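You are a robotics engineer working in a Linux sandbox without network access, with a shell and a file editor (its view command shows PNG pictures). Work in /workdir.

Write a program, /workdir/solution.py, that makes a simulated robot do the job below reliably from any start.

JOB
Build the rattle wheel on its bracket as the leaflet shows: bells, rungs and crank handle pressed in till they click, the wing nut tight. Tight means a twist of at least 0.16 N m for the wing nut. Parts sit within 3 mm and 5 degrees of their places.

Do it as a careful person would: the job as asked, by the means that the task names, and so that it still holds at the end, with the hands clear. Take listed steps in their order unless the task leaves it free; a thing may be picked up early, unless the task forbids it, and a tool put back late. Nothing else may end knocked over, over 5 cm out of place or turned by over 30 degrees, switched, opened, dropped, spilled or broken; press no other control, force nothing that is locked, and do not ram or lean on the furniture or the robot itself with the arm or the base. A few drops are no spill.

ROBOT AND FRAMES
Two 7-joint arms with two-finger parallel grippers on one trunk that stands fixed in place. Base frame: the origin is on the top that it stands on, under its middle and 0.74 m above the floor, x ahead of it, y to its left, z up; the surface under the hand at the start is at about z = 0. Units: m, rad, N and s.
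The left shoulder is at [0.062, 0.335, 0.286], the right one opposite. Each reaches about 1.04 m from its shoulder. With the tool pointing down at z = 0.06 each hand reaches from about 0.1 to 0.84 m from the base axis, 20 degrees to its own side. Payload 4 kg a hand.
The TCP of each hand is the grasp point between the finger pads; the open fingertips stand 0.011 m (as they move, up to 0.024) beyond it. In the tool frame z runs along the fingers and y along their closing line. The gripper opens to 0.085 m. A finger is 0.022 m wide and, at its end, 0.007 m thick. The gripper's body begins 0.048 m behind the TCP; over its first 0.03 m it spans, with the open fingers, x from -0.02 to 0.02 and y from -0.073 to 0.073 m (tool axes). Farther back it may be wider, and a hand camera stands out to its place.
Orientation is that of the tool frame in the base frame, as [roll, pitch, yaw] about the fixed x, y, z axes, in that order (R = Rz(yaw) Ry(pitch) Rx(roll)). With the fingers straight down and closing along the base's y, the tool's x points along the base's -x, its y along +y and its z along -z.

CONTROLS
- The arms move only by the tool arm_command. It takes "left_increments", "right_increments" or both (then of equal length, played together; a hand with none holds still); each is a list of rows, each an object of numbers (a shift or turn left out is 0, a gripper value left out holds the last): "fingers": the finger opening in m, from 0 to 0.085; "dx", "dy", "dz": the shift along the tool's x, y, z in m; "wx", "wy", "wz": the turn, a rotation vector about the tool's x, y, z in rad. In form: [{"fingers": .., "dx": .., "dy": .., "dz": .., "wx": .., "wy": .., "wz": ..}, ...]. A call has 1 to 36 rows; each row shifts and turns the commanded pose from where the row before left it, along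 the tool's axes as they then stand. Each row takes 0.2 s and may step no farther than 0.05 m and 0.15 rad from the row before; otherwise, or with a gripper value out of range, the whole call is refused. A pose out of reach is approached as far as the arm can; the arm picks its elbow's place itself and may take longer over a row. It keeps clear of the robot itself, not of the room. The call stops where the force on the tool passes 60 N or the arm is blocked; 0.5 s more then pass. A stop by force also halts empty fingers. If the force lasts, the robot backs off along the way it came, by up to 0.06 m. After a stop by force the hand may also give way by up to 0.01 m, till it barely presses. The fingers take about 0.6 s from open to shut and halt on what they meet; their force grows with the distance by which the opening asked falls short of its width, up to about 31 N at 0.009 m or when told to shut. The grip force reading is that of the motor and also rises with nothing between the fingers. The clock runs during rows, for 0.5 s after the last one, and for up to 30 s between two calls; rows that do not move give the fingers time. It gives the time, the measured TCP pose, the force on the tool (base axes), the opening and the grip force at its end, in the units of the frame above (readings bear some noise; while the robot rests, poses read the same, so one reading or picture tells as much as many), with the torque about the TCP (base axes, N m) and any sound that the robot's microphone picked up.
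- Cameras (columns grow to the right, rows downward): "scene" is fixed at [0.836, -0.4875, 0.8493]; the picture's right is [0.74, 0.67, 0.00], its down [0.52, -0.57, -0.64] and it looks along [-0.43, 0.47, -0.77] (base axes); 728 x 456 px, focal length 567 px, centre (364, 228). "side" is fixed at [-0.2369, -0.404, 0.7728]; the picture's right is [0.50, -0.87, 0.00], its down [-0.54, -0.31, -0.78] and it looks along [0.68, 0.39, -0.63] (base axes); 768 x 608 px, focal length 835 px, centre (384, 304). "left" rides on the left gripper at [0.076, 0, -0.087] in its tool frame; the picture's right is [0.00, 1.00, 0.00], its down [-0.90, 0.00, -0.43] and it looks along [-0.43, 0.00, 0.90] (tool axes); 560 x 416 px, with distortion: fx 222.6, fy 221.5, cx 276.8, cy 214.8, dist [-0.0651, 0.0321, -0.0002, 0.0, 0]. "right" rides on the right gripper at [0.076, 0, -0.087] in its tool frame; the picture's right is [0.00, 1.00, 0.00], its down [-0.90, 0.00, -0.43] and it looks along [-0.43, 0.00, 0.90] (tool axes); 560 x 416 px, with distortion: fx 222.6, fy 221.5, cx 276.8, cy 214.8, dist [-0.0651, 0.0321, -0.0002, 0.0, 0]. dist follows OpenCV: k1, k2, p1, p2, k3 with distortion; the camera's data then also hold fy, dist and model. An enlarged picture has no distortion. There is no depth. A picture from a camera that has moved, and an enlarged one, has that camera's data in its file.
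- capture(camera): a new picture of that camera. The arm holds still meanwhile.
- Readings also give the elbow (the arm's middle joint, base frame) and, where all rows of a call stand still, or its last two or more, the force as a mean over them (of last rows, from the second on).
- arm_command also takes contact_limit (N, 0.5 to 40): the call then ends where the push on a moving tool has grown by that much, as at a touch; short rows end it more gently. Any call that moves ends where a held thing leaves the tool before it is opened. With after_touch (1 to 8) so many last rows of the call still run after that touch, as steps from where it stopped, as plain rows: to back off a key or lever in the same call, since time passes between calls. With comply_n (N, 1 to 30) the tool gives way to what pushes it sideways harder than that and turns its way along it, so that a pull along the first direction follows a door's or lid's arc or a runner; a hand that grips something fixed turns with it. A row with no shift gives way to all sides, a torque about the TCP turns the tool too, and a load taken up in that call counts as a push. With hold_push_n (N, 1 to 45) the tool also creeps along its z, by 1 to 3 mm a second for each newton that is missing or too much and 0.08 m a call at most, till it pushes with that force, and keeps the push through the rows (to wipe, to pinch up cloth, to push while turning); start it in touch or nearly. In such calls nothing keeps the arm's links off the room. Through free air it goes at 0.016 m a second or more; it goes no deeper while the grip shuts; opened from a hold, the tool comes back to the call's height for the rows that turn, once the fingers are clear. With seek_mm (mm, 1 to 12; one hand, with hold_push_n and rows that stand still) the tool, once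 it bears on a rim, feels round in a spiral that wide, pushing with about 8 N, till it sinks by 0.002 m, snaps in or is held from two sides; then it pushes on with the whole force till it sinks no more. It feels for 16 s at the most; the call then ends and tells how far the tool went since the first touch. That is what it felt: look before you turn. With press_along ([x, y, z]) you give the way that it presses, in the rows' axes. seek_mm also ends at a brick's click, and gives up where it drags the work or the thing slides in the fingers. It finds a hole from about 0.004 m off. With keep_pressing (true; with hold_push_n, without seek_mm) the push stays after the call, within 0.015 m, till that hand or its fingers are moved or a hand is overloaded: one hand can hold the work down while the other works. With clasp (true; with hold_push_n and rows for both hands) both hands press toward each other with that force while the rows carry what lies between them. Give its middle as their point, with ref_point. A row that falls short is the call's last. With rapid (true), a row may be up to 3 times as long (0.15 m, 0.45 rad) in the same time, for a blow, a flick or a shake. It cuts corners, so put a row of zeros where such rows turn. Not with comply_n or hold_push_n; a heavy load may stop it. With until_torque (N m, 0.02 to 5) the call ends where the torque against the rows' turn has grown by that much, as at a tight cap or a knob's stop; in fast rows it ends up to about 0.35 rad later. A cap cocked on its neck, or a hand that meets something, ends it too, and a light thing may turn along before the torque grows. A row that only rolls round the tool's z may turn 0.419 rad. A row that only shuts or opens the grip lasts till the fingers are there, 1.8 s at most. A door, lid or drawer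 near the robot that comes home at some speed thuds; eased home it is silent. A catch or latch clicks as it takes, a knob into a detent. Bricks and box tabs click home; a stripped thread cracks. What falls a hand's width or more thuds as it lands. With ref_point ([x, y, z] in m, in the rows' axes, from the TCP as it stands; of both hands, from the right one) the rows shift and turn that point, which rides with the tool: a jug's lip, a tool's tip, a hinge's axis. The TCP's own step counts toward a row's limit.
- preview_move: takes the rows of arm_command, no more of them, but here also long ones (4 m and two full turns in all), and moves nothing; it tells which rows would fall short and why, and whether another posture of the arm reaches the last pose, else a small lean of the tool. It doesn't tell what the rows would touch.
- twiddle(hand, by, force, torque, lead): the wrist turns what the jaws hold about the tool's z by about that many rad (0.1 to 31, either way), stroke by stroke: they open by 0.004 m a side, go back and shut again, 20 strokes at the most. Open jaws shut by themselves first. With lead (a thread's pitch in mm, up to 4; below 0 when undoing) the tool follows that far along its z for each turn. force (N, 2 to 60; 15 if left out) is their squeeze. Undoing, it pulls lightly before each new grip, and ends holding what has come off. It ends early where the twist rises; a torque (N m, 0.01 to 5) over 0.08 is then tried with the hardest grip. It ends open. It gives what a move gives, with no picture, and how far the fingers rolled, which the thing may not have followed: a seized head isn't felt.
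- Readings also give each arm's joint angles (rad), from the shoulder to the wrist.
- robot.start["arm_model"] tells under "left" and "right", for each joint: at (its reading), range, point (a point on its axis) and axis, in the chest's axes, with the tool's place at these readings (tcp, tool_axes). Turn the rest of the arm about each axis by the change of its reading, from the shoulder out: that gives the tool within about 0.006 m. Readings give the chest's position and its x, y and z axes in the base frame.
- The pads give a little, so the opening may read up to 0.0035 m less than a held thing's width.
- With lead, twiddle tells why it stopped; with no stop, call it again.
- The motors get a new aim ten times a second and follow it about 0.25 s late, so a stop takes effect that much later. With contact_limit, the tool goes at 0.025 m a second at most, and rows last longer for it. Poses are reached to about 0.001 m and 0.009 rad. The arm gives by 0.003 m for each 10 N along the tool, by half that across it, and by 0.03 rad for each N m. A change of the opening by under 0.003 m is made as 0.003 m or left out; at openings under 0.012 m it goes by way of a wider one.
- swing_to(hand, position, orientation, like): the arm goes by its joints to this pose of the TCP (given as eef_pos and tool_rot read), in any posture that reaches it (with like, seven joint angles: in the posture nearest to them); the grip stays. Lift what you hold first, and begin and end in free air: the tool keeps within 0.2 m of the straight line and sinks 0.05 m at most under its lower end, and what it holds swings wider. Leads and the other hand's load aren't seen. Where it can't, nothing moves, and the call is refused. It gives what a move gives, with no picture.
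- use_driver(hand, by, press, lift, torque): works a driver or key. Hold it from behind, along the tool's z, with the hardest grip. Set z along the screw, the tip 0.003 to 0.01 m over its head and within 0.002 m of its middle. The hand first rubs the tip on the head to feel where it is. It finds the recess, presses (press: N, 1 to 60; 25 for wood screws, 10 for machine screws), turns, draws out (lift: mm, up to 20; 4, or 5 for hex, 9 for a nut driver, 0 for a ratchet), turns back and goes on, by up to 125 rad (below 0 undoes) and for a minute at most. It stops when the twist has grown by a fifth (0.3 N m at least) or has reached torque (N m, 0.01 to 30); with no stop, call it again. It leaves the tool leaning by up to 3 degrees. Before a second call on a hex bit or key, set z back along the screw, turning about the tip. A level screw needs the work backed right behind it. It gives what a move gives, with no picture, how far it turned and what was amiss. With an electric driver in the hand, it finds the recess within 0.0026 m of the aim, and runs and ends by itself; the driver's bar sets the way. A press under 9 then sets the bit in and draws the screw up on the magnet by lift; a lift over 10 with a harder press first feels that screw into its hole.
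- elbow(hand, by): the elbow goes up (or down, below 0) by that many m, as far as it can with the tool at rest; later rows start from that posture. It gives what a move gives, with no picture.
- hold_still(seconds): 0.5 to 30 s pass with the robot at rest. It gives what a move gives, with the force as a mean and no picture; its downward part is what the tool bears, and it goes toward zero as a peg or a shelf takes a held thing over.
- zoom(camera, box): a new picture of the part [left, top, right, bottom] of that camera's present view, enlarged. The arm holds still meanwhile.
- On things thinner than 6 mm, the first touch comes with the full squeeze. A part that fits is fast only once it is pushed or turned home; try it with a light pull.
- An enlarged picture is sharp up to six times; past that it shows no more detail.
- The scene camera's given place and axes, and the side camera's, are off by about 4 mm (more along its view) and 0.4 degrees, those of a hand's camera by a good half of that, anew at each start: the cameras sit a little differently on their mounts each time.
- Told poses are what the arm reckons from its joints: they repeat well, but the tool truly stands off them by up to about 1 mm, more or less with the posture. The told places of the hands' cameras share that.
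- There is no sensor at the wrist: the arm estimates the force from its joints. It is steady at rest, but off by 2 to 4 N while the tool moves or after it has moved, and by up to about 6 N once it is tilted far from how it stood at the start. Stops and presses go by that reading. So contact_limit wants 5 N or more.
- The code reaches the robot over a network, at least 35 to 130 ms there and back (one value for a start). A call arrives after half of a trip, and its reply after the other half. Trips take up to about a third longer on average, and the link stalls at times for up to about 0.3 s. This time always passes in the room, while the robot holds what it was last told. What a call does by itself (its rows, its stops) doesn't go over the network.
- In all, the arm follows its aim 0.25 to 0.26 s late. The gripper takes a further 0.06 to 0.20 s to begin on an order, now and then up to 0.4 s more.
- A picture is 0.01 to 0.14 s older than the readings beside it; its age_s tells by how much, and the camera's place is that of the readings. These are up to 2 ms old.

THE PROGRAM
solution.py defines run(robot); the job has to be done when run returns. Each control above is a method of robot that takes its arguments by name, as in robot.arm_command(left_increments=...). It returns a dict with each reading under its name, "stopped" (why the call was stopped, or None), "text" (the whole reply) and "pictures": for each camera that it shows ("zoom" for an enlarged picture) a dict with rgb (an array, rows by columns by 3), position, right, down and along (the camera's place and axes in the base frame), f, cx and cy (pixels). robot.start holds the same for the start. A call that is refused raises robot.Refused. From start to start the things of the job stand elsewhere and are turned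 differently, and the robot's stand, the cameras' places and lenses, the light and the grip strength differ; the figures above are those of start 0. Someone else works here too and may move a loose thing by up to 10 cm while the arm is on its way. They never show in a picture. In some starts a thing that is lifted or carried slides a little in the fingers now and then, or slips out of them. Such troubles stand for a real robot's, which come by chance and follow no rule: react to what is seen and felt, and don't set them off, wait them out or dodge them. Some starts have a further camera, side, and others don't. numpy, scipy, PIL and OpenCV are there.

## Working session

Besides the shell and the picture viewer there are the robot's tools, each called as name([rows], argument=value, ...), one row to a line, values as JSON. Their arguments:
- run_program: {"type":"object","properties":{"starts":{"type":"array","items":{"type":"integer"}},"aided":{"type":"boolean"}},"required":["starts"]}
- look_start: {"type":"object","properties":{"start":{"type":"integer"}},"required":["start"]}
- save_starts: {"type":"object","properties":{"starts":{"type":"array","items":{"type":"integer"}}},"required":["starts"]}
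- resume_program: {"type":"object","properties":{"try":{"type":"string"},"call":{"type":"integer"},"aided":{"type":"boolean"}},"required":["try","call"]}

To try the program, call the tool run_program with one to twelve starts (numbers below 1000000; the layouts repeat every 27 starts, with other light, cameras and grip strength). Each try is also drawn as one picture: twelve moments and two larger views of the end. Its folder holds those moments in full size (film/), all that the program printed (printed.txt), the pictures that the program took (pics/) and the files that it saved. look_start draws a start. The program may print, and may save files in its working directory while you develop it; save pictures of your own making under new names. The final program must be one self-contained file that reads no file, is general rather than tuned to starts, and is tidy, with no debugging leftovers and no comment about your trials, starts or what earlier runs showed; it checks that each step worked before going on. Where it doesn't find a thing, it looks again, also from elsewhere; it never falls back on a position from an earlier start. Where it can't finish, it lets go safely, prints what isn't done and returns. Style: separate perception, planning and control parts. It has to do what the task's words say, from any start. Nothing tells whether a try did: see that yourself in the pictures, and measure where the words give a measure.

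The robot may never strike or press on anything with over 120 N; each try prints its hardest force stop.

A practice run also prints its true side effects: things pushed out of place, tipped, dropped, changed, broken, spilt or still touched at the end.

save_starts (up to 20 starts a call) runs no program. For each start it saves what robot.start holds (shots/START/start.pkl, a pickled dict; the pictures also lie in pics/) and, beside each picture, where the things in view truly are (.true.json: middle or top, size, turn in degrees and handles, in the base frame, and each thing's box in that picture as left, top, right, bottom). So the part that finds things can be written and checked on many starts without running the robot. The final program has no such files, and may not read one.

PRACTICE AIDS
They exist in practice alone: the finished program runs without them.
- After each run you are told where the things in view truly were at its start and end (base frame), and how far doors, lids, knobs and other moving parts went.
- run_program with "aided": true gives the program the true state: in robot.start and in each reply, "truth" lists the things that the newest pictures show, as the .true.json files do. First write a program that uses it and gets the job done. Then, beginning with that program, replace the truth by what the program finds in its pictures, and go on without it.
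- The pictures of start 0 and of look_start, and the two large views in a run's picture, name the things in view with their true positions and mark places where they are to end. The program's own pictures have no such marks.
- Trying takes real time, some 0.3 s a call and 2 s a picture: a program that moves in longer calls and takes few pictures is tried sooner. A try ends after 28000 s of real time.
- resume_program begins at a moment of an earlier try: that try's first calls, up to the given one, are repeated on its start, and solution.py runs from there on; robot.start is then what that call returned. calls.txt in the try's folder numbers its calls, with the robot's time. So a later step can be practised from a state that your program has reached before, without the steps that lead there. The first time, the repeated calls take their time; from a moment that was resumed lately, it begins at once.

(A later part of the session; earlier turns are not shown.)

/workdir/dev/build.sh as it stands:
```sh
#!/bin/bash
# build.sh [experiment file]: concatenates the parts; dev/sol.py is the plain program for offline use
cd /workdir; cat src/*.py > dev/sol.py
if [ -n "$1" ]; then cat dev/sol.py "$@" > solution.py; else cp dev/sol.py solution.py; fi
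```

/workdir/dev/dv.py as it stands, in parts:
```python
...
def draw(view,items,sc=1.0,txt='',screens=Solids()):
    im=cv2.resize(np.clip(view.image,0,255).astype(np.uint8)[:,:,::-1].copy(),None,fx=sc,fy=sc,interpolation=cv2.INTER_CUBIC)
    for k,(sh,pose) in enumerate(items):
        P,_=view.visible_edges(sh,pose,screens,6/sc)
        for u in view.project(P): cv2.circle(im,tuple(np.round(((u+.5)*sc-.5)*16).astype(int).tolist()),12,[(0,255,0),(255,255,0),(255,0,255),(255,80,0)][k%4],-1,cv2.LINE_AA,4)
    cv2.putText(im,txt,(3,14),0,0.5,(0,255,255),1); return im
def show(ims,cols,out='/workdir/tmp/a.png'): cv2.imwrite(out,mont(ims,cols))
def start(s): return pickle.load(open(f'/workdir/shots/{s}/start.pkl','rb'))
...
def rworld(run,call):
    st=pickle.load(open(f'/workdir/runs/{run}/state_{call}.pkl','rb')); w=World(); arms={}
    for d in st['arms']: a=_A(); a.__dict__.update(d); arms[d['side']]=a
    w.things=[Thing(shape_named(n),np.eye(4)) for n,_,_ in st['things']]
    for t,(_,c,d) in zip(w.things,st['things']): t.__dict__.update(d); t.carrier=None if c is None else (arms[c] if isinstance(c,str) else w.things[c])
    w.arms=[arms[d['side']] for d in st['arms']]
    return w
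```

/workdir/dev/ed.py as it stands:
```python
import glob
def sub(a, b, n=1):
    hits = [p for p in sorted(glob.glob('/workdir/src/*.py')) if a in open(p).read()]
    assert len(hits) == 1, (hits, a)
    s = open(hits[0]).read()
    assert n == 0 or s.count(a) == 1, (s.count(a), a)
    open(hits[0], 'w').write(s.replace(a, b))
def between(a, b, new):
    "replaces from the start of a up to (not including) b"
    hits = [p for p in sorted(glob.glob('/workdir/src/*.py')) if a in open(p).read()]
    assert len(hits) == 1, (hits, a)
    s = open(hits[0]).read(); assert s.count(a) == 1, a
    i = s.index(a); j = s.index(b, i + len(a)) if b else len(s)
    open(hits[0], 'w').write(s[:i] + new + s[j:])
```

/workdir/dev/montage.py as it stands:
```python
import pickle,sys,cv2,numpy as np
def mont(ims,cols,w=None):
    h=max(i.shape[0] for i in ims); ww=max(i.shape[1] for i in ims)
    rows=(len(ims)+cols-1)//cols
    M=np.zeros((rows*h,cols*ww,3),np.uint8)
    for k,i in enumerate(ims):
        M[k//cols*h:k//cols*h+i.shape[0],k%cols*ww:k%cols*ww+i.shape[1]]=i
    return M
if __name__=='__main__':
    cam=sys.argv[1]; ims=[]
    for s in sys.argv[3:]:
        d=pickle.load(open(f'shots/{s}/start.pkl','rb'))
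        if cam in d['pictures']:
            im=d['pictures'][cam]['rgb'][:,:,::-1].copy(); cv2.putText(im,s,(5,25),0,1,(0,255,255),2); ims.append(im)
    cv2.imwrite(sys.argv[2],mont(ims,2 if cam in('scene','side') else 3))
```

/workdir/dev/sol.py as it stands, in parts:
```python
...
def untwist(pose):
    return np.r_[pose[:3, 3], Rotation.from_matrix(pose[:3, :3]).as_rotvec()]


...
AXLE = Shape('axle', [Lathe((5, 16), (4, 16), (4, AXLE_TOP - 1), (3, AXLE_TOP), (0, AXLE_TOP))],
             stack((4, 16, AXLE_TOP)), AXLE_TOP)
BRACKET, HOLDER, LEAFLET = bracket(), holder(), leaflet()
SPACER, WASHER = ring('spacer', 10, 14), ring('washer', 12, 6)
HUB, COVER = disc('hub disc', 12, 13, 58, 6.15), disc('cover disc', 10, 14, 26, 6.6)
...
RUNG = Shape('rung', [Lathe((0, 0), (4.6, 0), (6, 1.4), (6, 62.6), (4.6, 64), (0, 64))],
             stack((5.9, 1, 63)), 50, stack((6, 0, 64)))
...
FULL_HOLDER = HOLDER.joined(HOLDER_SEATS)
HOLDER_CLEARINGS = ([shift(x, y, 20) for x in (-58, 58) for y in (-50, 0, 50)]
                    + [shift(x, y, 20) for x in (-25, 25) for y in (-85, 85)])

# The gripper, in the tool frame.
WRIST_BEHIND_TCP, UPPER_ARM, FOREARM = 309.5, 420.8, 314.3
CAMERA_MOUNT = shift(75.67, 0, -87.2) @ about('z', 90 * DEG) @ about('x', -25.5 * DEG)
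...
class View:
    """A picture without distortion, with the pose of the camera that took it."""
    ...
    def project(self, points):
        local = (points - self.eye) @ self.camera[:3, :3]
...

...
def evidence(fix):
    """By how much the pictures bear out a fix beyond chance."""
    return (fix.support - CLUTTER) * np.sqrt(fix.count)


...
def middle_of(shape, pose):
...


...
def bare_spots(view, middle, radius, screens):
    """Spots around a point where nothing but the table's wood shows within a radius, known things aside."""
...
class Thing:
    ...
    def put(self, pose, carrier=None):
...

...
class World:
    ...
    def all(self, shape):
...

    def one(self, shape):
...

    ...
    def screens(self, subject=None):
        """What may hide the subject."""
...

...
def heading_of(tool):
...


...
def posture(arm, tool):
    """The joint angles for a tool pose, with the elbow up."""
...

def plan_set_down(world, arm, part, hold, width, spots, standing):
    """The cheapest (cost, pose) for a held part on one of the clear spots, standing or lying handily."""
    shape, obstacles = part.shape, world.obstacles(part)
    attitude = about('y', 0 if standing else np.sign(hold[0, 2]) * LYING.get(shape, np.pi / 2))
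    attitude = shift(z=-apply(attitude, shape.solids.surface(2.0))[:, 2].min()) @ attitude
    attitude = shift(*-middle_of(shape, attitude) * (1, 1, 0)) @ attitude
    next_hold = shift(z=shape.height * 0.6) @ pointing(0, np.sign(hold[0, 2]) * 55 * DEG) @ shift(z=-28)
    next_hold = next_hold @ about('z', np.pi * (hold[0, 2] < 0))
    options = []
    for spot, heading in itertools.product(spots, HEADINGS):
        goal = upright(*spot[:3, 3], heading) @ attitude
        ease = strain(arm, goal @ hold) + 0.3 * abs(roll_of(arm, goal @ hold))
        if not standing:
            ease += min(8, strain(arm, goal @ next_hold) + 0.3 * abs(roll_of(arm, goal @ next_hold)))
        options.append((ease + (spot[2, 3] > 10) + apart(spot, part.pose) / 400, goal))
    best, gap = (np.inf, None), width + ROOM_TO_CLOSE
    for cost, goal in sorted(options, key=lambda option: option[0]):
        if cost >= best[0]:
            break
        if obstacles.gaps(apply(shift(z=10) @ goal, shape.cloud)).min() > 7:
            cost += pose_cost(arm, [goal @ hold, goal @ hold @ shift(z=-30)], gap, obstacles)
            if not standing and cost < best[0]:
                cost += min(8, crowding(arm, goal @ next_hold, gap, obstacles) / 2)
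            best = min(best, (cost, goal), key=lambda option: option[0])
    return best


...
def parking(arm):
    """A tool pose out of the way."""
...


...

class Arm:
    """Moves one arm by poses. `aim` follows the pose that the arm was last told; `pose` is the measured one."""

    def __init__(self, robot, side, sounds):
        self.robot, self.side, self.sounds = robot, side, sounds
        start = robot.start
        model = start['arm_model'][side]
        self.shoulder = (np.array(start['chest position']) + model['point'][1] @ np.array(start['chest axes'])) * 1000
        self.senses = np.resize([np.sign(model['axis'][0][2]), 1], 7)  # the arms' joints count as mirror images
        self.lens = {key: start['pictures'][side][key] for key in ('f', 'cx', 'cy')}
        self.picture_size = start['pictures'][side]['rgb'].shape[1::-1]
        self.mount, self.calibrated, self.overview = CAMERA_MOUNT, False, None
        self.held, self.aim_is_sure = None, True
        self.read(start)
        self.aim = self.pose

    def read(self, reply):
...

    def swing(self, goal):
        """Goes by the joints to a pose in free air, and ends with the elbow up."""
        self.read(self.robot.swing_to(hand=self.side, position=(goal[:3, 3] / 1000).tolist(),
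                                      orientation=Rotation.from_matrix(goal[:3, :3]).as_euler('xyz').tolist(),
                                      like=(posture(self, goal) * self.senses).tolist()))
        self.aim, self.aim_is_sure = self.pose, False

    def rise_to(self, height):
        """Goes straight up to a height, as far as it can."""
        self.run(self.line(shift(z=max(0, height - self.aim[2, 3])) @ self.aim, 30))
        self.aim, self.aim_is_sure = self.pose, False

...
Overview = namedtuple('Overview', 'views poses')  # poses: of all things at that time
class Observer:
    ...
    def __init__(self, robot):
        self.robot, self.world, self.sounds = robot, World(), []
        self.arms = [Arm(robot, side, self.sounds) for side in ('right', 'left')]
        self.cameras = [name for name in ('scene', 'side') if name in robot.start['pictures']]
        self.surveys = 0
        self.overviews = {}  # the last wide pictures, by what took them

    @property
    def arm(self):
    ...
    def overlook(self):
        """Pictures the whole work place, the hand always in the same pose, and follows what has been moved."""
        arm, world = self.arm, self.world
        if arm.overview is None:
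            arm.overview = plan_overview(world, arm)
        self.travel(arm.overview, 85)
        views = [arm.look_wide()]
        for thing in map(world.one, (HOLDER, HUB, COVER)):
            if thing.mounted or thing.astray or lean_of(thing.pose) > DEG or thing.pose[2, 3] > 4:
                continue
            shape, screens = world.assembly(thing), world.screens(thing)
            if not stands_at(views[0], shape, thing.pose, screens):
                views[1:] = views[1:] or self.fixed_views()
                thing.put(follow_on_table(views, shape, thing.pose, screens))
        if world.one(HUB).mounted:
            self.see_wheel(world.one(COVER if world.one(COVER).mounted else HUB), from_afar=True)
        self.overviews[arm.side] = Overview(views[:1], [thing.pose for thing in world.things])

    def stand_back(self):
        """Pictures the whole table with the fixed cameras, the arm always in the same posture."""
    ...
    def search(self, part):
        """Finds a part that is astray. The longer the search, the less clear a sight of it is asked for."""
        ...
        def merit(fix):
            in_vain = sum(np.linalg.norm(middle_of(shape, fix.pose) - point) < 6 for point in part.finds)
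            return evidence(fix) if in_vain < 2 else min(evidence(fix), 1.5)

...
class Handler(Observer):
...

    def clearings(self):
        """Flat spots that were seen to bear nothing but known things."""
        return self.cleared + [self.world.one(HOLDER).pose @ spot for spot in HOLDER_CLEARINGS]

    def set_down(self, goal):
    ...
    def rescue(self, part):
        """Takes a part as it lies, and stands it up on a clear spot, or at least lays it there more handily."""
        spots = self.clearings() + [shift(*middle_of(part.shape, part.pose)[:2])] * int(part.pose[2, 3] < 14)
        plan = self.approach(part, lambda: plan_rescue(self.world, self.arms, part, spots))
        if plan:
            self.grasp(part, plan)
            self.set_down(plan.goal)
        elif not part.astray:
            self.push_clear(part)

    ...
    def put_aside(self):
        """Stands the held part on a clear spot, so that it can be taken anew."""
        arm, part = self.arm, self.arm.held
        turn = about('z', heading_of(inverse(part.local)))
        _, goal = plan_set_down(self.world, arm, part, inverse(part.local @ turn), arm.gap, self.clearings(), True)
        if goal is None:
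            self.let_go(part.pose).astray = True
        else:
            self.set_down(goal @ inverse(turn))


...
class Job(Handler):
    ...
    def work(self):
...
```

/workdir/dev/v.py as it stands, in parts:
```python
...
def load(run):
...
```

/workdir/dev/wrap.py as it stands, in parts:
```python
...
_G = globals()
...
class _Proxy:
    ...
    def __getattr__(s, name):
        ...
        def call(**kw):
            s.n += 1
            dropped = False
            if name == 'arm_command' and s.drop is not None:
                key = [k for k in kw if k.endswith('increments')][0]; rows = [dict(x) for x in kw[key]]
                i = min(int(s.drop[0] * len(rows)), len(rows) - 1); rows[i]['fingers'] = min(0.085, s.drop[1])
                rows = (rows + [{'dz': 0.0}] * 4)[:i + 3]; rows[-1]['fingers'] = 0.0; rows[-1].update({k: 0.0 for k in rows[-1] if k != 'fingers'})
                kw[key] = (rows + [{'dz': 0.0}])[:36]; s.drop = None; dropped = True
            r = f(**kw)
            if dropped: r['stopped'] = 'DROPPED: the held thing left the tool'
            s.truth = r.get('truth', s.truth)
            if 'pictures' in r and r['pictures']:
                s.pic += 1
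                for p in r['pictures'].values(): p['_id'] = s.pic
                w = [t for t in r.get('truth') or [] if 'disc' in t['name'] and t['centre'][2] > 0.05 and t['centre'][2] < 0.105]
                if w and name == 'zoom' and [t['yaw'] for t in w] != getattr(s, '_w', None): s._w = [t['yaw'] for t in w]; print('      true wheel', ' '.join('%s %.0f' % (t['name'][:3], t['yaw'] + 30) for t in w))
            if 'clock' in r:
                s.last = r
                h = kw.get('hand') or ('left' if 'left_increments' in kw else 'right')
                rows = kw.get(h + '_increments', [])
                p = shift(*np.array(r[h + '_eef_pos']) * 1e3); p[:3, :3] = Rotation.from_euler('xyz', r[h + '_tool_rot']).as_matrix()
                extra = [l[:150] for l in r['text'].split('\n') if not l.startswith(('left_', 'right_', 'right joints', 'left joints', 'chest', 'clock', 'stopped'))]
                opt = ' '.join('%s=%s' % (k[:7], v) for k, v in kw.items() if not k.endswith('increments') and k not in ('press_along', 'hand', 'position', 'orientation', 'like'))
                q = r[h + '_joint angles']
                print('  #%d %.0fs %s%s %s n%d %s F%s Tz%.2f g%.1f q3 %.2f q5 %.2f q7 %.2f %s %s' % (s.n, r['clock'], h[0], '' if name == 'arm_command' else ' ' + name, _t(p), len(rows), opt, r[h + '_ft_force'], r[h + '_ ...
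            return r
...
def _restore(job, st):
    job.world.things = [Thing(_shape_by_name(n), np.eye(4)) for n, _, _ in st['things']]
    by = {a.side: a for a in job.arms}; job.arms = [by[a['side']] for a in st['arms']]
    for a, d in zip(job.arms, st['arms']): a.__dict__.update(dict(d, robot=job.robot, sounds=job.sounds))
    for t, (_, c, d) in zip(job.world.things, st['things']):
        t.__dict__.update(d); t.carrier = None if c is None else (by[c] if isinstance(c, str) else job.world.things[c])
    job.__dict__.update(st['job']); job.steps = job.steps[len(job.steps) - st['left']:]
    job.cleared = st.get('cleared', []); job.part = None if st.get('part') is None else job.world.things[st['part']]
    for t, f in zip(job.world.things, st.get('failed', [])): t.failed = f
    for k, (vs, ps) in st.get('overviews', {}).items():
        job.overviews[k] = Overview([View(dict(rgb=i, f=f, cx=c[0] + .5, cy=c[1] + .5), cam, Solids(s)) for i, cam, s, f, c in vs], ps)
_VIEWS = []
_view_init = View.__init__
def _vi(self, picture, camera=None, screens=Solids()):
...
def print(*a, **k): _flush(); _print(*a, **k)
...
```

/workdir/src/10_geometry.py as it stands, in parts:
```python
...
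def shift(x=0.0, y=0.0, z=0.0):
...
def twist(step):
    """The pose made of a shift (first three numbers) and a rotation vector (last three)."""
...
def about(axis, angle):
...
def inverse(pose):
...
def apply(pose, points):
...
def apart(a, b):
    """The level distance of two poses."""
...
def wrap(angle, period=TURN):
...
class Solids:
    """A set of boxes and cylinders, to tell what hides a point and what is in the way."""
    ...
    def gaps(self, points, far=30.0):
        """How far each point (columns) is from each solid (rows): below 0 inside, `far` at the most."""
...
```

```bash
cd /workdir && cat > tmp/e.py <<'E'
import sys; sys.path.insert(0,'dev')
from ed import *
between("HOLDER_CLEARINGS = (", "\n# The gripper, in the tool frame.", "")
sub('''def plan_set_down(world,''', '''def plan_clearings(world, view, shape):
    """Up to a dozen spots, well apart and in the open, where a view shows the table bare enough to take a part."""
    axle, obstacles = world.one(AXLE).pose[:3, 3], world.obstacles()
    spots = np.reshape(bare_spots(view, axle, max(30, shape.radius + 7, shape.height / 2), world.screens()), (-1, 3))
    costs = np.linalg.norm(spots - axle, axis=1) / 4 - obstacles.gaps(spots + (0, 0, 20), 110).min(0)
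    chosen = []
    for spot in spots[np.argsort(costs)]:
        if len(chosen) < 12 and all(np.linalg.norm(spot - other) > 75 for other in chosen):
            chosen.append(spot)
    return [shift(*spot) for spot in chosen]


def plan_set_down(world,''')
sub("ease + (spot[2, 3] > 10) + apart(", "ease + apart(")
sub('''        """Flat spots that were seen to bear nothing but known things."""
        return self.cleared + [self.world.one(HOLDER).pose @ spot for spot in HOLDER_CLEARINGS]
''', '''        """Spots of the table that were seen to be free."""
        return plan_clearings(self.world, self.latest_overview, shape) + self.cleared
''')
sub("def clearings(self):", "def clearings(self, shape):")
sub('''        spots = self.clearings() + [shift(*middle_of(part.shape, part.pose)[:2])] * int(part.pose[2, 3] < 14)
''', '''        spots = self.clearings(part.shape) + [shift(*middle_of(part.shape, part.pose)[:2])] * int(part.pose[2, 3] < 14)
''')
sub('''        turn = about('z', heading_of(inverse(part.local)))
        _, goal = plan_set_down(self.world, arm, part, inverse(part.local @ turn), arm.gap, self.clearings(), True)
''', '''        turn, spots = about('z', heading_of(inverse(part.local))), self.clearings(part.shape)
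        _, goal = plan_set_down(self.world, arm, part, inverse(part.local @ turn), arm.gap, spots, True)
''')
sub('''        self.overviews = {}  # the last wide pictures, by what took them
''', '''        self.overviews = {}  # the last wide pictures, by what took them
        self.latest_overview = None
''')
sub('''        self.overviews[arm.side] = Overview(views[:1], [thing.pose for thing in world.things])
''', '''        self.overviews[arm.side] = Overview(views[:1], [thing.pose for thing in world.things])
        self.latest_overview = views[0]
''')
# staged swing
between('''        start = robot.start
        model = start['arm_model'][side]''', "        self.senses =", '''        start = robot.start
        self.model = model = start['arm_model'][side]
        self.chest = frame_of(start['chest position'], start['chest axes'])
        self.shoulder = apply(self.chest, np.array(model['point'][1]) * 1000)
''')
between('''    def swing(self, goal):''', "    def rise_to(", '''    def tool_at(self, joints):
        """The tool's pose at these joint angles."""
        model, pose = self.model, self.chest
        for point, axis, turn in zip(np.array(model['point']) * 1000, np.array(model['axis']), joints - model['at']):
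            pose = pose @ twist(np.r_[point, axis * turn]) @ shift(*-point)
        return pose @ frame_of(model['tcp'], model['tool_axes'])

    def swing_to(self, goal, joints):
        self.read(self.robot.swing_to(hand=self.side, position=(goal[:3, 3] / 1000).tolist(), like=joints.tolist(),
                                      orientation=Rotation.from_matrix(goal[:3, :3]).as_euler('xyz').tolist()))
        self.aim, self.aim_is_sure = self.pose, False

    def swing(self, goal):
        """Goes by the joints to a pose in free air, in stages if it must, and ends with the elbow up."""
        joints = posture(self, goal) * self.senses
        try:
            self.swing_to(goal, joints)
        except self.robot.Refused:
            for stage in np.linspace(self.joints, joints, 6)[1:-1]:
                with contextlib.suppress(self.robot.Refused):
                    self.swing_to(self.tool_at(stage), stage)
            self.swing_to(goal, joints)

''')
sub('''class Arm:
''', '''def frame_of(position, axes):
    """The pose for a position in m and three axes."""
    pose = shift(*np.array(position) * 1000)
    pose[:3, :3] = np.transpose(axes)
    return pose


class Arm:
''')
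sub("return evidence(fix) if in_vain < 2 else min(evidence(fix), 1.5)", "return min(evidence(fix), 1.5) if in_vain == 2 and evidence(fix) < 6 else evidence(fix)")
E
python3 tmp/e.py
python3 - <<'E'
import re
p='/workdir/dev/wrap.py'; s=open(p).read()
s=s.replace("            s.n += 1\n", "            s.n += 1\n            if s.n > _G.get('CAP', 1300): raise SystemError('call cap')\n")
s=s.replace("            r = f(**kw)\n", "            try: r = f(**kw)\n            except s.Refused as e: s.n -= 1; print('  refused', name, str(e)[:80]); raise\n")
s=s.replace("Solids(s)) for i, cam, s, f, c in vs], ps)\n", "Solids(s)) for i, cam, s, f, c in vs], ps)\n        if k != 'fixed': job.latest_overview = job.overviews[k].views[0]\n")
open(p,'w').write(s)
E
dev/build.sh; cat dev/dv.py | head -40; sed -n '/^class Solids/,/^def /p' src/10_geometry.py | grep -n "def gaps" -A22
```

```text
"dev helpers"
import sys,pickle,json,glob,time,numpy as np,cv2
sys.path.insert(0,'/workdir/dev')
from sol import *
from montage import mont
np.set_printoptions(precision=2,suppress=True,linewidth=170)
def draw(view,items,sc=1.0,txt='',screens=Solids()):
    im=cv2.resize(np.clip(view.image,0,255).astype(np.uint8)[:,:,::-1].copy(),None,fx=sc,fy=sc,interpolation=cv2.INTER_CUBIC)
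    for k,(sh,pose) in enumerate(items):
        P,_=view.visible_edges(sh,pose,screens,6/sc)
        for u in view.project(P): cv2.circle(im,tuple(np.round(((u+.5)*sc-.5)*16).astype(int).tolist()),12,[(0,255,0),(255,255,0),(255,0,255),(255,80,0)][k%4],-1,cv2.LINE_AA,4)
    cv2.putText(im,txt,(3,14),0,0.5,(0,255,255),1); return im
def show(ims,cols,out='/workdir/tmp/a.png'): cv2.imwrite(out,mont(ims,cols))
def start(s): return pickle.load(open(f'/workdir/shots/{s}/start.pkl','rb'))
def truth(s): return sum([json.load(open(f))['things'] for f in glob.glob(f'/workdir/shots/{s}/pics/*.true.json')],[])
def oldview(l,cal=(0.3,2.5,2.5)):
    T=np.eye(4); T[:3,:3]=l['R']; T[:3,3]=l['p']*1e3
    v=View(l['pic'],T@shift(*cal)@CAMERA_MOUNT,fingers(l['gap']*1e3).moved(T)); v.tool=T; return v
def xyzy(p): return np.r_[p[:3,3],yaw_of(p)/DEG]
import sol as _sol, v as _v
_cache={}
def rview(run,i):
    if run not in _cache: _cache[run]=_v.load(run)
    V,F=_cache[run]; d=V[i][0]; s=Solids(d['screens'])
    w=View(dict(rgb=cv2.imread(F[i-1])[:,:,::-1],f=d['f'],cx=d['cx'],cy=d['cy']),d['camera'],s); w.fits=d['fits']; return w
def shape_named(n): return next(v for v in vars(_sol).values() if isinstance(v,Shape) and v.name==n and v is not FULL_HOLDER)
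class _A: pass
def rworld(run,call):
    st=pickle.load(open(f'/workdir/runs/{run}/state_{call}.pkl','rb')); w=World(); arms={}
    for d in st['arms']: a=_A(); a.__dict__.update(d); arms[d['side']]=a
    w.things=[Thing(shape_named(n),np.eye(4)) for n,_,_ in st['things']]
    for t,(_,c,d) in zip(w.things,st['things']): t.__dict__.update(d); t.carrier=None if c is None else (arms[c] if isinstance(c,str) else w.things[c])
    w.arms=[arms[d['side']] for d in st['arms']]
    return w
22:    def gaps(self, points, far=30.0):
23-        """How far each point (columns) is from each solid (rows): below 0 inside, `far` at the most."""
24-        result = np.full((len(self.items), len(points)), far)
25-        for row, (middle, half, curved) in zip(result, self.items):
26-            offsets = points - middle[:3, 3]
27-            near = np.einsum('ij,ij->i', offsets, offsets) < (np.linalg.norm(half) + far) ** 2
28-            if not near.any():
29-                continue
30-            local = np.abs(offsets[near] @ middle[:3, :3])
31-            if curved:
32-                beyond = np.c_[np.hypot(local[:, 0], local[:, 1]) - half[0], local[:, 2] - half[2]]
33-            else:
34-                beyond = local - half
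35-            row[near] = np.minimum(far, np.linalg.norm(np.maximum(beyond, 0), axis=1) + np.minimum(beyond.max(1), 0))
36-        return result
37-
38-    def hide(self, eye, points, slack=0.15):
39-        """Which of the points the solids hide from the eye."""
40-        if not self.items or not len(points):
41-            return np.zeros(len(points), bool)
42-        middles, half, curved = (np.array(column) for column in zip(*self.items))
43-        half = np.maximum(half - slack, 1e-3)[:, None]
44-        start = np.einsum('mi,mij->mj', eye - middles[:, :3, 3], middles[:, :3, :3])[:, None]
```

```bash
cd /workdir && python3 - <<'E'
import sys; sys.path.insert(0,'dev')
from ed import *
sub("result = np.full((len(self.items), len(points)), far)", "result = np.full((len(self.items), len(points)), float(far))")
E
dev/build.sh; cat > tmp/t.py <<'E'
import sys; sys.path.insert(0,'/workdir/dev')
from dv import *
class R: pass
r=R(); r.start=start(0)
for side in ('left','right'):
    a=Arm(r,side,[])
    for s in (4,7,10):
        st=start(s); q=np.array(st[side+'_joint angles'])
        b=R(); b.start=st; B=Arm(b,side,[])
        print(side,s,untwist(inverse(B.pose)@a.tool_at(q)), a.shoulder)
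    g=shift(50)@parking(a); print('posture', untwist(inverse(g)@a.tool_at(posture(a,g)*a.senses)))
a=Arm(r,'right',[])
g=shift(50)@parking(a)
for q in np.linspace([1.2,0.26,2.06,1.53,2.9,-1.73,-0.6], posture(a,g)*a.senses, 6): p=a.tool_at(q); print(q, p[:3,3], p[:3,2])
# clearings
ims=[]
for run,call in (('033_start56',545),('033_start63',4472),('033_start55',185),('033_start61',198)):
    st=pickle.load(open(f'/workdir/runs/{run}/state_{call}.pkl','rb')); w=rworld(run,call)
    k=[k for k in st['overviews'] if k!='fixed'][0]
    i,cam,s,f,c=st['overviews'][k][0][0]; v=View(dict(rgb=i,f=f,cx=c[0]+.5,cy=c[1]+.5),cam,Solids(s))
    im=draw(v,[],1.0,run)
    for sh,col in ((RUNG,(0,255,0)),(HUB,(0,0,255))):
        t=time.time(); sp=plan_clearings(w,v,sh); print(run,sh.name,len(sp),time.time()-t)
        for n,p in enumerate(sp):
            u=v.project(p[None,:3,3])[0]; cv2.circle(im,tuple(u.astype(int).tolist()),4 if sh is RUNG else 7,col,1); 
    ims.append(im)
show(ims,2)
E
python3 tmp/t.py
```

```text
left 4 [-0.3   0.09  0.1  -0.   -0.    0.  ] [ 61.97 335.09 285.9 ]
left 7 [ 0.15 -0.3   0.19  0.    0.    0.  ] [ 61.97 335.09 285.9 ]
left 10 [ 0.18 -0.21 -0.43  0.   -0.   -0.  ] [ 61.97 335.09 285.9 ]
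posture [ 6.49  0.27 -0.02  0.   -0.    0.  ]
right 4 [ 0.3  -0.12  0.01 -0.    0.    0.  ] [  65.33 -330.41  285.9 ]
right 7 [-0.15  0.13 -0.18 -0.   -0.   -0.  ] [  65.33 -330.41  285.9 ]
right 10 [-0.82  0.5  -0.52  0.   -0.   -0.  ] [  65.33 -330.41  285.9 ]
posture [ 2.42 -4.63 -0.04  0.   -0.    0.  ]
[ 1.2   0.26  2.06  1.53  2.9  -1.73 -0.6 ] [ 329.9  -454.54  430.37] [ 0.01  0.01 -1.  ]
[ 0.89  0.22  1.65  1.5   2.32 -1.05 -0.06] [ 596.28 -471.15  511.25] [ 0.74 -0.01 -0.67]
[ 0.59  0.18  1.24  1.48  1.74 -0.37  0.47] [ 684.5  -563.71  679.42] [ 0.95 -0.29 -0.09]
[0.28 0.14 0.82 1.45 1.16 0.31 1.01] [ 603.68 -703.32  684.92] [ 0.67 -0.74 -0.07]
[-0.02  0.1   0.41  1.43  0.58  1.    1.54] [ 491.2  -674.86  517.01] [ 0.32 -0.69 -0.65]
[-0.33  0.06  0.    1.4  -0.    1.68  2.08] [ 380.35 -438.84  430.04] [ 0. -0. -1.]
033_start56 rung 12 0.0729670524597168
033_start56 hub disc 7 0.056488752365112305
033_start63 rung 12 0.05826878547668457
033_start63 hub disc 5 0.054944753646850586
033_start55 rung 12 0.056801557540893555
033_start55 hub disc 11 0.05482935905456543
033_start61 rung 12 0.05435895919799805
033_start61 hub disc 9 0.05376720428466797
```

View /workdir/tmp/a.png

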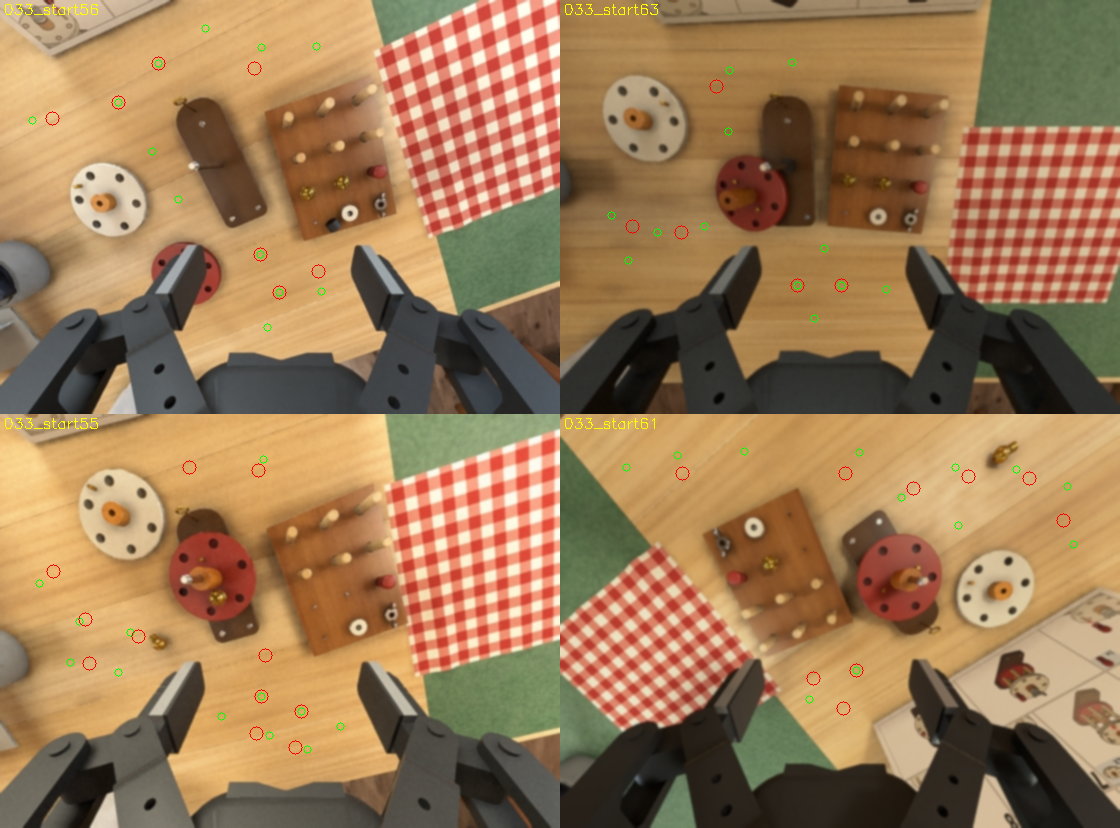

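```bash
cd /workdir && grep -n "INJECT" runs/033_start56/out.txt runs/033_start63/out.txt; W=130 dev/lg 033_start56 22 45 | grep -v "^    " | head -30; echo;  W=130 dev/lg 033_start63 49 66 | grep -v "^    " | head -24; ls runs | tail -3
```

```text
runs/033_start56/out.txt:47:INJECT spacer 0.60
runs/033_start63/out.txt:82:INJECT hub disc 0.52
  #22 64s r (453.7 -66.4 236.3 h66 t12.0) n5  F[0.1, 0.6, -0.2] Tz-0.01 g85.3 q7 0.77  
  #26 69s r (492.4 -121.8 92.4 h68 t-0.1) n6  F[0.2, 0.4, 0.9] Tz0.18 g32.5 q7 0.85  
  #28 71s r (492.7 -121.1 72.9 h68 t-0.1) n3  F[-0.2, -0.1, 2.1] Tz0.20 g32.5 q7 0.86  
  #29 72s r (492.6 -121.3 47.6 h68 t-0.1) n6 contact=8 F[0.0, 0.0, 0.1] Tz0.16 g32.5 q7 0.86  
  #30 74s r (492.5 -121.3 47.7 h68 t-0.1) n1  F[-0.2, 0.0, 0.2] Tz0.16 g20.1 q7 0.86  
INJECT spacer 0.60
  #32 78s r (426.8 -25.3 152.1 h84 t0.4) n13  F[0.0, -0.9, 1.6] Tz0.09 g0.0 q7 0.83 DROPPED: the held thing left the tool 
spacer on the axle: the spacer slipped out of the fingers
  #33 79s r (426.8 -25.3 152.2 h84 t0.4) n1  F[0.0, -0.9, 1.6] Tz0.09 g0.0 q7 0.83  
  #34 81s r (426.3 -24.9 197.6 h84 t0.4) n6 contact=20 F[-0.2, 0.6, -1.1] Tz-0.02 g0.0 q7 0.81  
  #35 82s r (454.2 -64.7 237.1 h66 t11.7) n4  F[-0.7, 2.2, 0.0] Tz0.06 g85.3 q7 0.76  
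  #40 88s r (459.9 -71.4 200.8 h30 t15.2) n6  F[-0.9, 0.4, 2.3] Tz0.20 g85.3 q7 0.11  
  #42 90s r (523.6 -34.7 139.3 h30 t-22.0) n6  F[1.6, 0.0, 1.8] Tz-0.02 g85.3 q7 0.02  
  #44 94s r (488.8 -25.6 139.5 h120 t-22.0) n13  F[1.1, 0.3, 0.3] Tz0.01 g85.3 q7 1.04  

  #49 114s r (470.0 -37.6 236.2 h90 t12.0) n5  F[-2.5, -0.6, 0.5] Tz0.09 g85.2 q7 1.13  
  #51 117s r (311.5 -114.4 104.7 h95 t0.5) n8  F[0.3, 1.1, 2.0] Tz0.03 g37.6 q7 0.96  
  #53 119s r (313.1 -111.7 103.5 h96 t0.2) n2  F[0.1, 0.5, 1.6] Tz0.08 g37.6 q7 0.95  
  #55 120s r (312.8 -112.0 84.9 h96 t-0.1) n3  F[-0.6, -0.7, 2.0] Tz-0.08 g37.6 q7 0.95  
  #56 122s r (313.1 -111.3 58.6 h96 t-0.1) n6 contact=8 F[0.0, -1.3, 0.1] Tz0.09 g37.6 q7 0.94  
  #57 123s r (313.0 -111.3 58.5 h95 t-0.1) n1  F[0.1, -1.3, 0.2] Tz0.17 g26.0 q7 0.93  
INJECT hub disc 0.52
  #59 127s r (361.7 -40.5 201.2 h92 t-0.3) n12  F[-0.9, -0.1, -0.3] Tz0.01 g0.0 q7 0.85 DROPPED: the held thing left the tool 
hub disc on the axle: the hub disc slipped out of the fingers
  #60 128s r (361.7 -40.5 201.2 h92 t-0.3) n1  F[-0.8, 0.0, -0.2] Tz0.01 g0.0 q7 0.85  
  #61 130s r (361.8 -41.0 246.1 h92 t-0.3) n6 contact=20 F[-0.4, -0.1, -0.5] Tz-0.03 g0.0 q7 0.85  
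  #62 131s r (469.9 -36.9 236.1 h90 t12.1) n5  F[-1.2, -0.7, 0.4] Tz-0.15 g85.2 q7 1.16  
  #65 138s r (351.7 -60.4 121.7 h-30 t-22.2) n21  F[-0.5, -1.0, 0.2] Tz-0.23 g85.2 q7 -0.56  
033_start61
033_start63
033_start66
```

```bash
cd /workdir && cat > dev/x_res.py <<'E'

import os as _os, re as _re
_k = int(_re.search(r'start(\d+)', _os.getcwd()).group(1))
RESUME, AT, _N, _LOST = {55: (('033_start55', 185), 167, 1, None), 61: (('033_start61', 198), 184, 1, None),
                         56: (('033_start56', 21), 34, 1, (SPACER, (427, -25, 140))), 63: (('033_start63', 48), 61, 1, (HUB, (362, -40, 150)))}[_k]
CAP = AT + 330
def experiment(job):
    if _LOST:
        t = job.world.one(_LOST[0]); t.put(shift(*_LOST[1])); t.astray = True
    del job.steps[_N:]
    job.work()
E
dev/build.sh dev/x_res.py dev/wrap.py
```

```text
(no output)
```

resume_program(try="033_start55", call=167, aided=true)

```text
start 55: the program ran to its end; ended at 408 s after 45 calls; force stops 0; side effects: none; picture: runs/034_start55/film.png
truly, at the start (base frame, m): axle spacer middle [0.528, -0.113, 0.027], turned -85.0 degrees; hub disc middle [0.275, -0.054, 0.029], turned 89.0 degrees; cover disc middle [0.298, 0.133, 0.013], turned 84.0 degrees; nylon washer middle [0.577, -0.109, 0.029], turned -85.0 degrees; spool rung middle [0.519, -0.013, 0.037], turned -85.0 degrees; spool rung middle [0.514, 0.037, 0.037], turned -85.0 degrees; spool rung middle [0.569, -0.009, 0.037], turned -85.0 degrees; spool rung middle [0.564, 0.041, 0.037], turned -85.0 degrees; spool rung middle [0.618, -0.005, 0.037], turned -85.0 degrees; spool rung middle [0.614, 0.045, 0.037], turned -85.0 degrees; brass bell middle [0.523, -0.063, 0.034], turned -85.0 degrees; brass bell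 middle [0.573, -0.059, 0.034], turned -85.0 degrees; crank handle middle [0.623, -0.054, 0.035], turned -85.0 degrees; wing nut middle [0.627, -0.104, 0.03], turned 85.0 degrees; rattle wheel leaflet middle [0.438, 0.326, 0.133], turned -5.0 degrees; parts holder middle [0.571, -0.034, 0.016], turned 5.0 degrees
truly, at the end (base frame, m): axle spacer middle [0.4, 0.015, 0.023], turned -60.0 degrees; hub disc middle [0.4, 0.014, 0.059], turned 64.0 degrees; cover disc middle [0.298, 0.133, 0.013], turned 84.0 degrees; nylon washer middle [0.577, -0.109, 0.029], turned -85.0 degrees; spool rung middle [0.519, -0.013, 0.037], turned -85.0 degrees; spool rung middle [0.514, 0.037, 0.037], turned -85.0 degrees; spool rung middle [0.569, -0.009, 0.037], turned -85.0 degrees; spool rung middle [0.564, 0.041, 0.037], turned -85.0 degrees; spool rung middle [0.618, -0.005, 0.037], turned -85.0 degrees; spool rung middle [0.614, 0.045, 0.037], turned -85.0 degrees; brass bell middle [0.402, -0.011, 0.056], turned -74.0 degrees; brass bell middle [0.398, 0.04, 0.056], turned -67.0 degrees; crank handle middle [0.623, -0.054, 0.035], turned -85.0 degrees; wing nut middle [0.627, -0.104, 0.03], turned 85.0 degrees; parts holder middle [0.571, -0.034, 0.016], turned 5.0 degrees; rattle wheel leaflet middle [0.438, 0.326, 0.133], turned -5.0 degrees

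['== done bell 2 pressed in call 212 left 0 t 408.4 real 393']
```

resume_program(try="033_start63", call=61, aided=true)

```text
start 63: the program ran to its end; ended at 256 s after 74 calls; force stops 0; side effects: none; picture: runs/035_start63/film.png
truly, at the start (base frame, m): axle spacer middle [0.482, -0.055, 0.027], turned -95.0 degrees; hub disc middle [0.313, -0.111, 0.029], turned -69.0 degrees; cover disc middle [0.192, 0.079, 0.013], turned -2.0 degrees; nylon washer middle [0.532, -0.06, 0.029], turned -95.0 degrees; spool rung middle [0.492, 0.044, 0.037], turned -95.0 degrees; spool rung middle [0.496, 0.094, 0.037], turned -95.0 degrees; spool rung middle [0.541, 0.04, 0.037], turned -95.0 degrees; spool rung middle [0.546, 0.089, 0.037], turned -95.0 degrees; spool rung middle [0.591, 0.035, 0.037], turned -95.0 degrees; spool rung middle [0.596, 0.085, 0.037], turned -95.0 degrees; brass bell middle [0.487, -0.005, 0.034], turned -95.0 degrees; brass bell middle [0.537, -0.01, 0.034], turned -95.0 degrees; crank handle middle [0.587, -0.015, 0.035], turned -95.0 degrees; wing nut middle [0.582, -0.065, 0.03], turned 75.0 degrees; rattle wheel leaflet middle [0.445, 0.303, 0.133], turned 2.0 degrees
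truly, at the end (base frame, m): axle spacer middle [0.4, 0.015, 0.023], turned -99.0 degrees; hub disc middle [0.4, 0.015, 0.059], turned -29.0 degrees; cover disc middle [0.192, 0.079, 0.013], turned -2.0 degrees; nylon washer middle [0.532, -0.06, 0.029], turned -95.0 degrees; spool rung middle [0.492, 0.044, 0.037], turned -95.0 degrees; spool rung middle [0.496, 0.094, 0.037], turned -95.0 degrees; spool rung middle [0.541, 0.04, 0.037], turned -95.0 degrees; spool rung middle [0.546, 0.089, 0.037], turned -95.0 degrees; spool rung middle [0.591, 0.035, 0.037], turned -95.0 degrees; spool rung middle [0.596, 0.085, 0.037], turned -95.0 degrees; brass bell middle [0.487, -0.005, 0.034], turned -95.0 degrees; brass bell middle [0.537, -0.01, 0.034], turned -95.0 degrees; crank handle middle [0.587, -0.015, 0.035], turned -95.0 degrees; wing nut middle [0.582, -0.065, 0.03], turned 75.0 degrees; parts holder middle [0.539, 0.015, 0.016], turned -5.0 degrees; rattle wheel leaflet middle [0.445, 0.303, 0.133], turned 2.0 degrees
hub disc on the axle: the hub disc slipped out of the fingers

['== done hub disc on the axle call 135 left 0 t 256.2 real 246']
```

resume_program(try="033_start56", call=34, aided=true)

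```text
start 56: the program ran to its end; ended at 354 s after 134 calls; force stops 0; side effects: none; picture: runs/036_start56/film.png
truly, at the start (base frame, m): axle spacer middle [0.494, -0.121, 0.027], turned -96.0 degrees; hub disc middle [0.26, -0.124, 0.029], turned -57.0 degrees; cover disc middle [0.211, 0.036, 0.013], turned 93.0 degrees; nylon washer middle [0.544, -0.126, 0.029], turned -96.0 degrees; spool rung middle [0.505, -0.022, 0.037], turned -96.0 degrees; spool rung middle [0.51, 0.028, 0.037], turned -96.0 degrees; spool rung middle [0.554, -0.027, 0.037], turned -96.0 degrees; spool rung middle [0.56, 0.023, 0.037], turned -96.0 degrees; spool rung middle [0.604, -0.032, 0.037], turned -96.0 degrees; spool rung middle [0.609, 0.018, 0.037], turned -96.0 degrees; brass bell middle [0.499, -0.071, 0.034], turned -96.0 degrees; brass bell middle [0.549, -0.077, 0.034], turned -96.0 degrees; crank handle middle [0.599, -0.082, 0.035], turned -96.0 degrees; wing nut middle [0.594, -0.132, 0.03], turned 74.0 degrees; rattle wheel leaflet middle [0.462, 0.324, 0.133], turned -3.0 degrees; parts holder middle [0.552, -0.052, 0.016], turned -6.0 degrees
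truly, at the end (base frame, m): axle spacer middle [0.399, 0.015, 0.023], turned 8.0 degrees; hub disc middle [0.26, -0.124, 0.029], turned -57.0 degrees; cover disc middle [0.211, 0.036, 0.013], turned 93.0 degrees; nylon washer middle [0.544, -0.126, 0.029], turned -96.0 degrees; spool rung middle [0.505, -0.021, 0.037], turned -100.0 degrees; spool rung middle [0.51, 0.028, 0.037], turned -96.0 degrees; spool rung middle [0.554, -0.027, 0.037], turned -96.0 degrees; spool rung middle [0.56, 0.023, 0.037], turned -96.0 degrees; spool rung middle [0.604, -0.032, 0.037], turned -96.0 degrees; spool rung middle [0.609, 0.018, 0.037], turned -96.0 degrees; brass bell middle [0.499, -0.071, 0.034], turned -96.0 degrees; brass bell middle [0.549, -0.077, 0.034], turned -96.0 degrees; crank handle middle [0.599, -0.082, 0.035], turned -96.0 degrees; wing nut middle [0.594, -0.132, 0.03], turned 74.0 degrees; parts holder middle [0.552, -0.052, 0.016], turned -6.0 degrees; rattle wheel leaflet middle [0.462, 0.324, 0.133], turned -3.0 degrees
spacer on the axle: the fingers did not close on the spacer

['== done spacer on the axle call 168 left 0 t 354.0 real 366']
```

resume_program(try="033_start61", call=184, aided=true)

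```text
start 61: the program ran to its end; ended at 731 s after 123 calls; force stops 0; side effects: none; picture: runs/037_start61/film.png
truly, at the start (base frame, m): axle spacer middle [0.624, 0.143, 0.027], turned 79.0 degrees; hub disc middle [0.82, 0.062, 0.029], turned -22.0 degrees; cover disc middle [0.82, -0.117, 0.013], turned 101.0 degrees; nylon washer middle [0.575, 0.153, 0.029], turned 79.0 degrees; spool rung middle [0.605, 0.045, 0.037], turned 79.0 degrees; spool rung middle [0.595, -0.004, 0.037], turned 79.0 degrees; spool rung middle [0.556, 0.054, 0.037], turned 79.0 degrees; spool rung middle [0.546, 0.005, 0.037], turned 79.0 degrees; spool rung middle [0.507, 0.064, 0.037], turned 79.0 degrees; spool rung middle [0.497, 0.015, 0.037], turned 79.0 degrees; brass bell middle [0.614, 0.094, 0.034], turned 79.0 degrees; brass bell middle [0.565, 0.104, 0.034], turned 79.0 degrees; crank handle middle [0.516, 0.113, 0.035], turned 79.0 degrees; wing nut middle [0.526, 0.162, 0.03], turned -111.0 degrees; parts holder middle [0.561, 0.079, 0.016], turned 169.0 degrees; rattle wheel leaflet middle [0.75, -0.306, 0.133], turned -178.0 degrees
truly, at the end (base frame, m): axle spacer middle [0.7, -0.015, 0.023], turned 10.0 degrees; hub disc middle [0.7, -0.015, 0.059], turned -28.0 degrees; cover disc middle [0.82, -0.117, 0.013], turned 101.0 degrees; nylon washer middle [0.575, 0.153, 0.029], turned 79.0 degrees; spool rung middle [0.605, 0.045, 0.037], turned 79.0 degrees; spool rung middle [0.595, -0.004, 0.037], turned 79.0 degrees; spool rung middle [0.556, 0.054, 0.037], turned 79.0 degrees; spool rung middle [0.546, 0.005, 0.037], turned 79.0 degrees; spool rung middle [0.507, 0.064, 0.037], turned 79.0 degrees; spool rung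 middle [0.497, 0.015, 0.037], turned 79.0 degrees; brass bell middle [0.674, -0.016, 0.056], turned 41.0 degrees; brass bell middle [0.565, 0.104, 0.034], turned 79.0 degrees; crank handle middle [0.516, 0.113, 0.035], turned 79.0 degrees; wing nut middle [0.526, 0.162, 0.03], turned -111.0 degrees; parts holder middle [0.561, 0.079, 0.016], turned 169.0 degrees; rattle wheel leaflet middle [0.75, -0.306, 0.133], turned -178.0 degrees

['== done bell 1 pressed in call 305 left 0 t 731.3 real 644']
```

```bash
cd /workdir; head -8 runs/034_start55/out.txt | cut -c1-150; grep -n "find_part\|truth\|plan_\|leads\|the bell\|refused" runs/037_start61/out.txt | cut -c1-150 | head -50
```

```text
  #168 329s r (333.5 -445.2 430.4 h100 t0.1) n2  F[0.1, 0.5, -0.5] Tz0.07 g31.9 q3 2.05 q5 2.91 q7 -0.61  
  #169 347s r swing_to (382.7 -444.1 429.8 h100 t-0.3) n0  F[-0.5, 0.0, 0.4] Tz0.20 g31.9 q3 -0.13 q5 0.01 q7 2.08  
  #170 351s r (471.0 -58.1 238.8 h74 t12.0) n14  F[-1.3, 0.8, 0.3] Tz-0.01 g85.2 q3 -0.35 q5 0.00 q7 0.73  
      true wheel hub 97
    locate holder pic[1] (570.3 -34.2 -0.3 y5.0 l0.0) sup 0.73 n348 d[-0.3 -0.2  0.   0.   0.   0.1]
    locate cover disc pic[1] (297.3 133.2 0.0 y54.1 l0.0) sup 0.93 n155 d[ 4.6 -8.   0.   0.   0.  -0.2]
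    find cover disc [('1.31', '(293.3 134.4 0.0 y54.1 l0.0)')] ['1.30', '1.30', '0.48']  1.3s
    fit hub disc pic[4] (399.3 15.9 29.7 y97.4 l0.0) sup 0.93 n636 d[0.5 0.3 0.  0.  0.  0.1]
2:  refused swing_to it found no way there; nothing moved
19:    find_part bell pic[4, 5, 6] at [819.  59.  14.] -> (779.5 16.0 -0.2 y162.1 l23.7) sup 0.30 n153 ev -1.8 12.7s
20:      truth brass bell [903.  63.  10.] yaw -26.0 tilt 90
21:    leads [[900.0, 54.0, 8.0], [734.0, -279.0, 125.0], [653.0, -289.0, 140.0], [538.0, -255.0, 77.0], [615.0, -300.0, 8.0]] 
27:    find_part bell pic[7, 8, 9] at [900.  54.   8.] -> (909.9 74.3 9.8 y-178.0 l87.7) sup 0.73 n245 ev 4.4 11.9s
28:      truth brass bell [903.  63.  10.] yaw -26.0 tilt 90
29:    plan_transfer -> None
30:    plan_transfer -> None
37:    plan_rescue -> None
38:    plan_push -> ok 1.7s
51:  refused swing_to it found no way there; nothing moved
58:    find_part bell pic[15, 16, 17] at [880.  66.  10.] -> (890.3 80.0 9.4 y160.2 l87.8) sup 0.73 n249 ev 4.5 11.2s
59:      truth brass bell [884.  69.  10.] yaw 153.0 tilt 90
60:    plan_rescue cost 13.70 left pick (878.9 66.9 31.4 h-21 t31.6) place (616.5 247.0 30.0 h15 t0.0) w29
68:      truth brass bell [883.  70.  10.] yaw 156.0 tilt 91
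83:    find_part bell pic[23, 24, 25] at [610. 244.   9.] -> (605.7 258.1 10.1 y37.2 l90.9) sup 0.85 n239 ev 6.2 11.9s
84:      truth brass bell [609. 246.  10.] yaw 15.0 tilt 90
85:    plan_rescue cost 3.85 left pick (613.9 226.3 28.6 h-76 t-30.9) place (614.0 262.4 32.6 h-105 t60.0) w20 1.6s
93:      truth brass bell [609. 247.  10.] yaw 15.0 tilt 90
116:    find_part bell pic[31, 32, 33] at [609. 245.  14.] -> (609.1 243.4 0.6 y-7.8 l0.8) sup 0.88 n224 ev 6.4 11.2s
117:      truth brass bell [609. 244.  14.] yaw 60.0 tilt 0
118:    plan_transfer cost 1.14 left pick (608.0 243.2 36.7 h21 t10.0) place (673.5 -15.4 78.6 h-0 t10.0) w20 0.5s
126:      truth brass bell [609. 245.  14.] yaw 60.0 tilt 0
```

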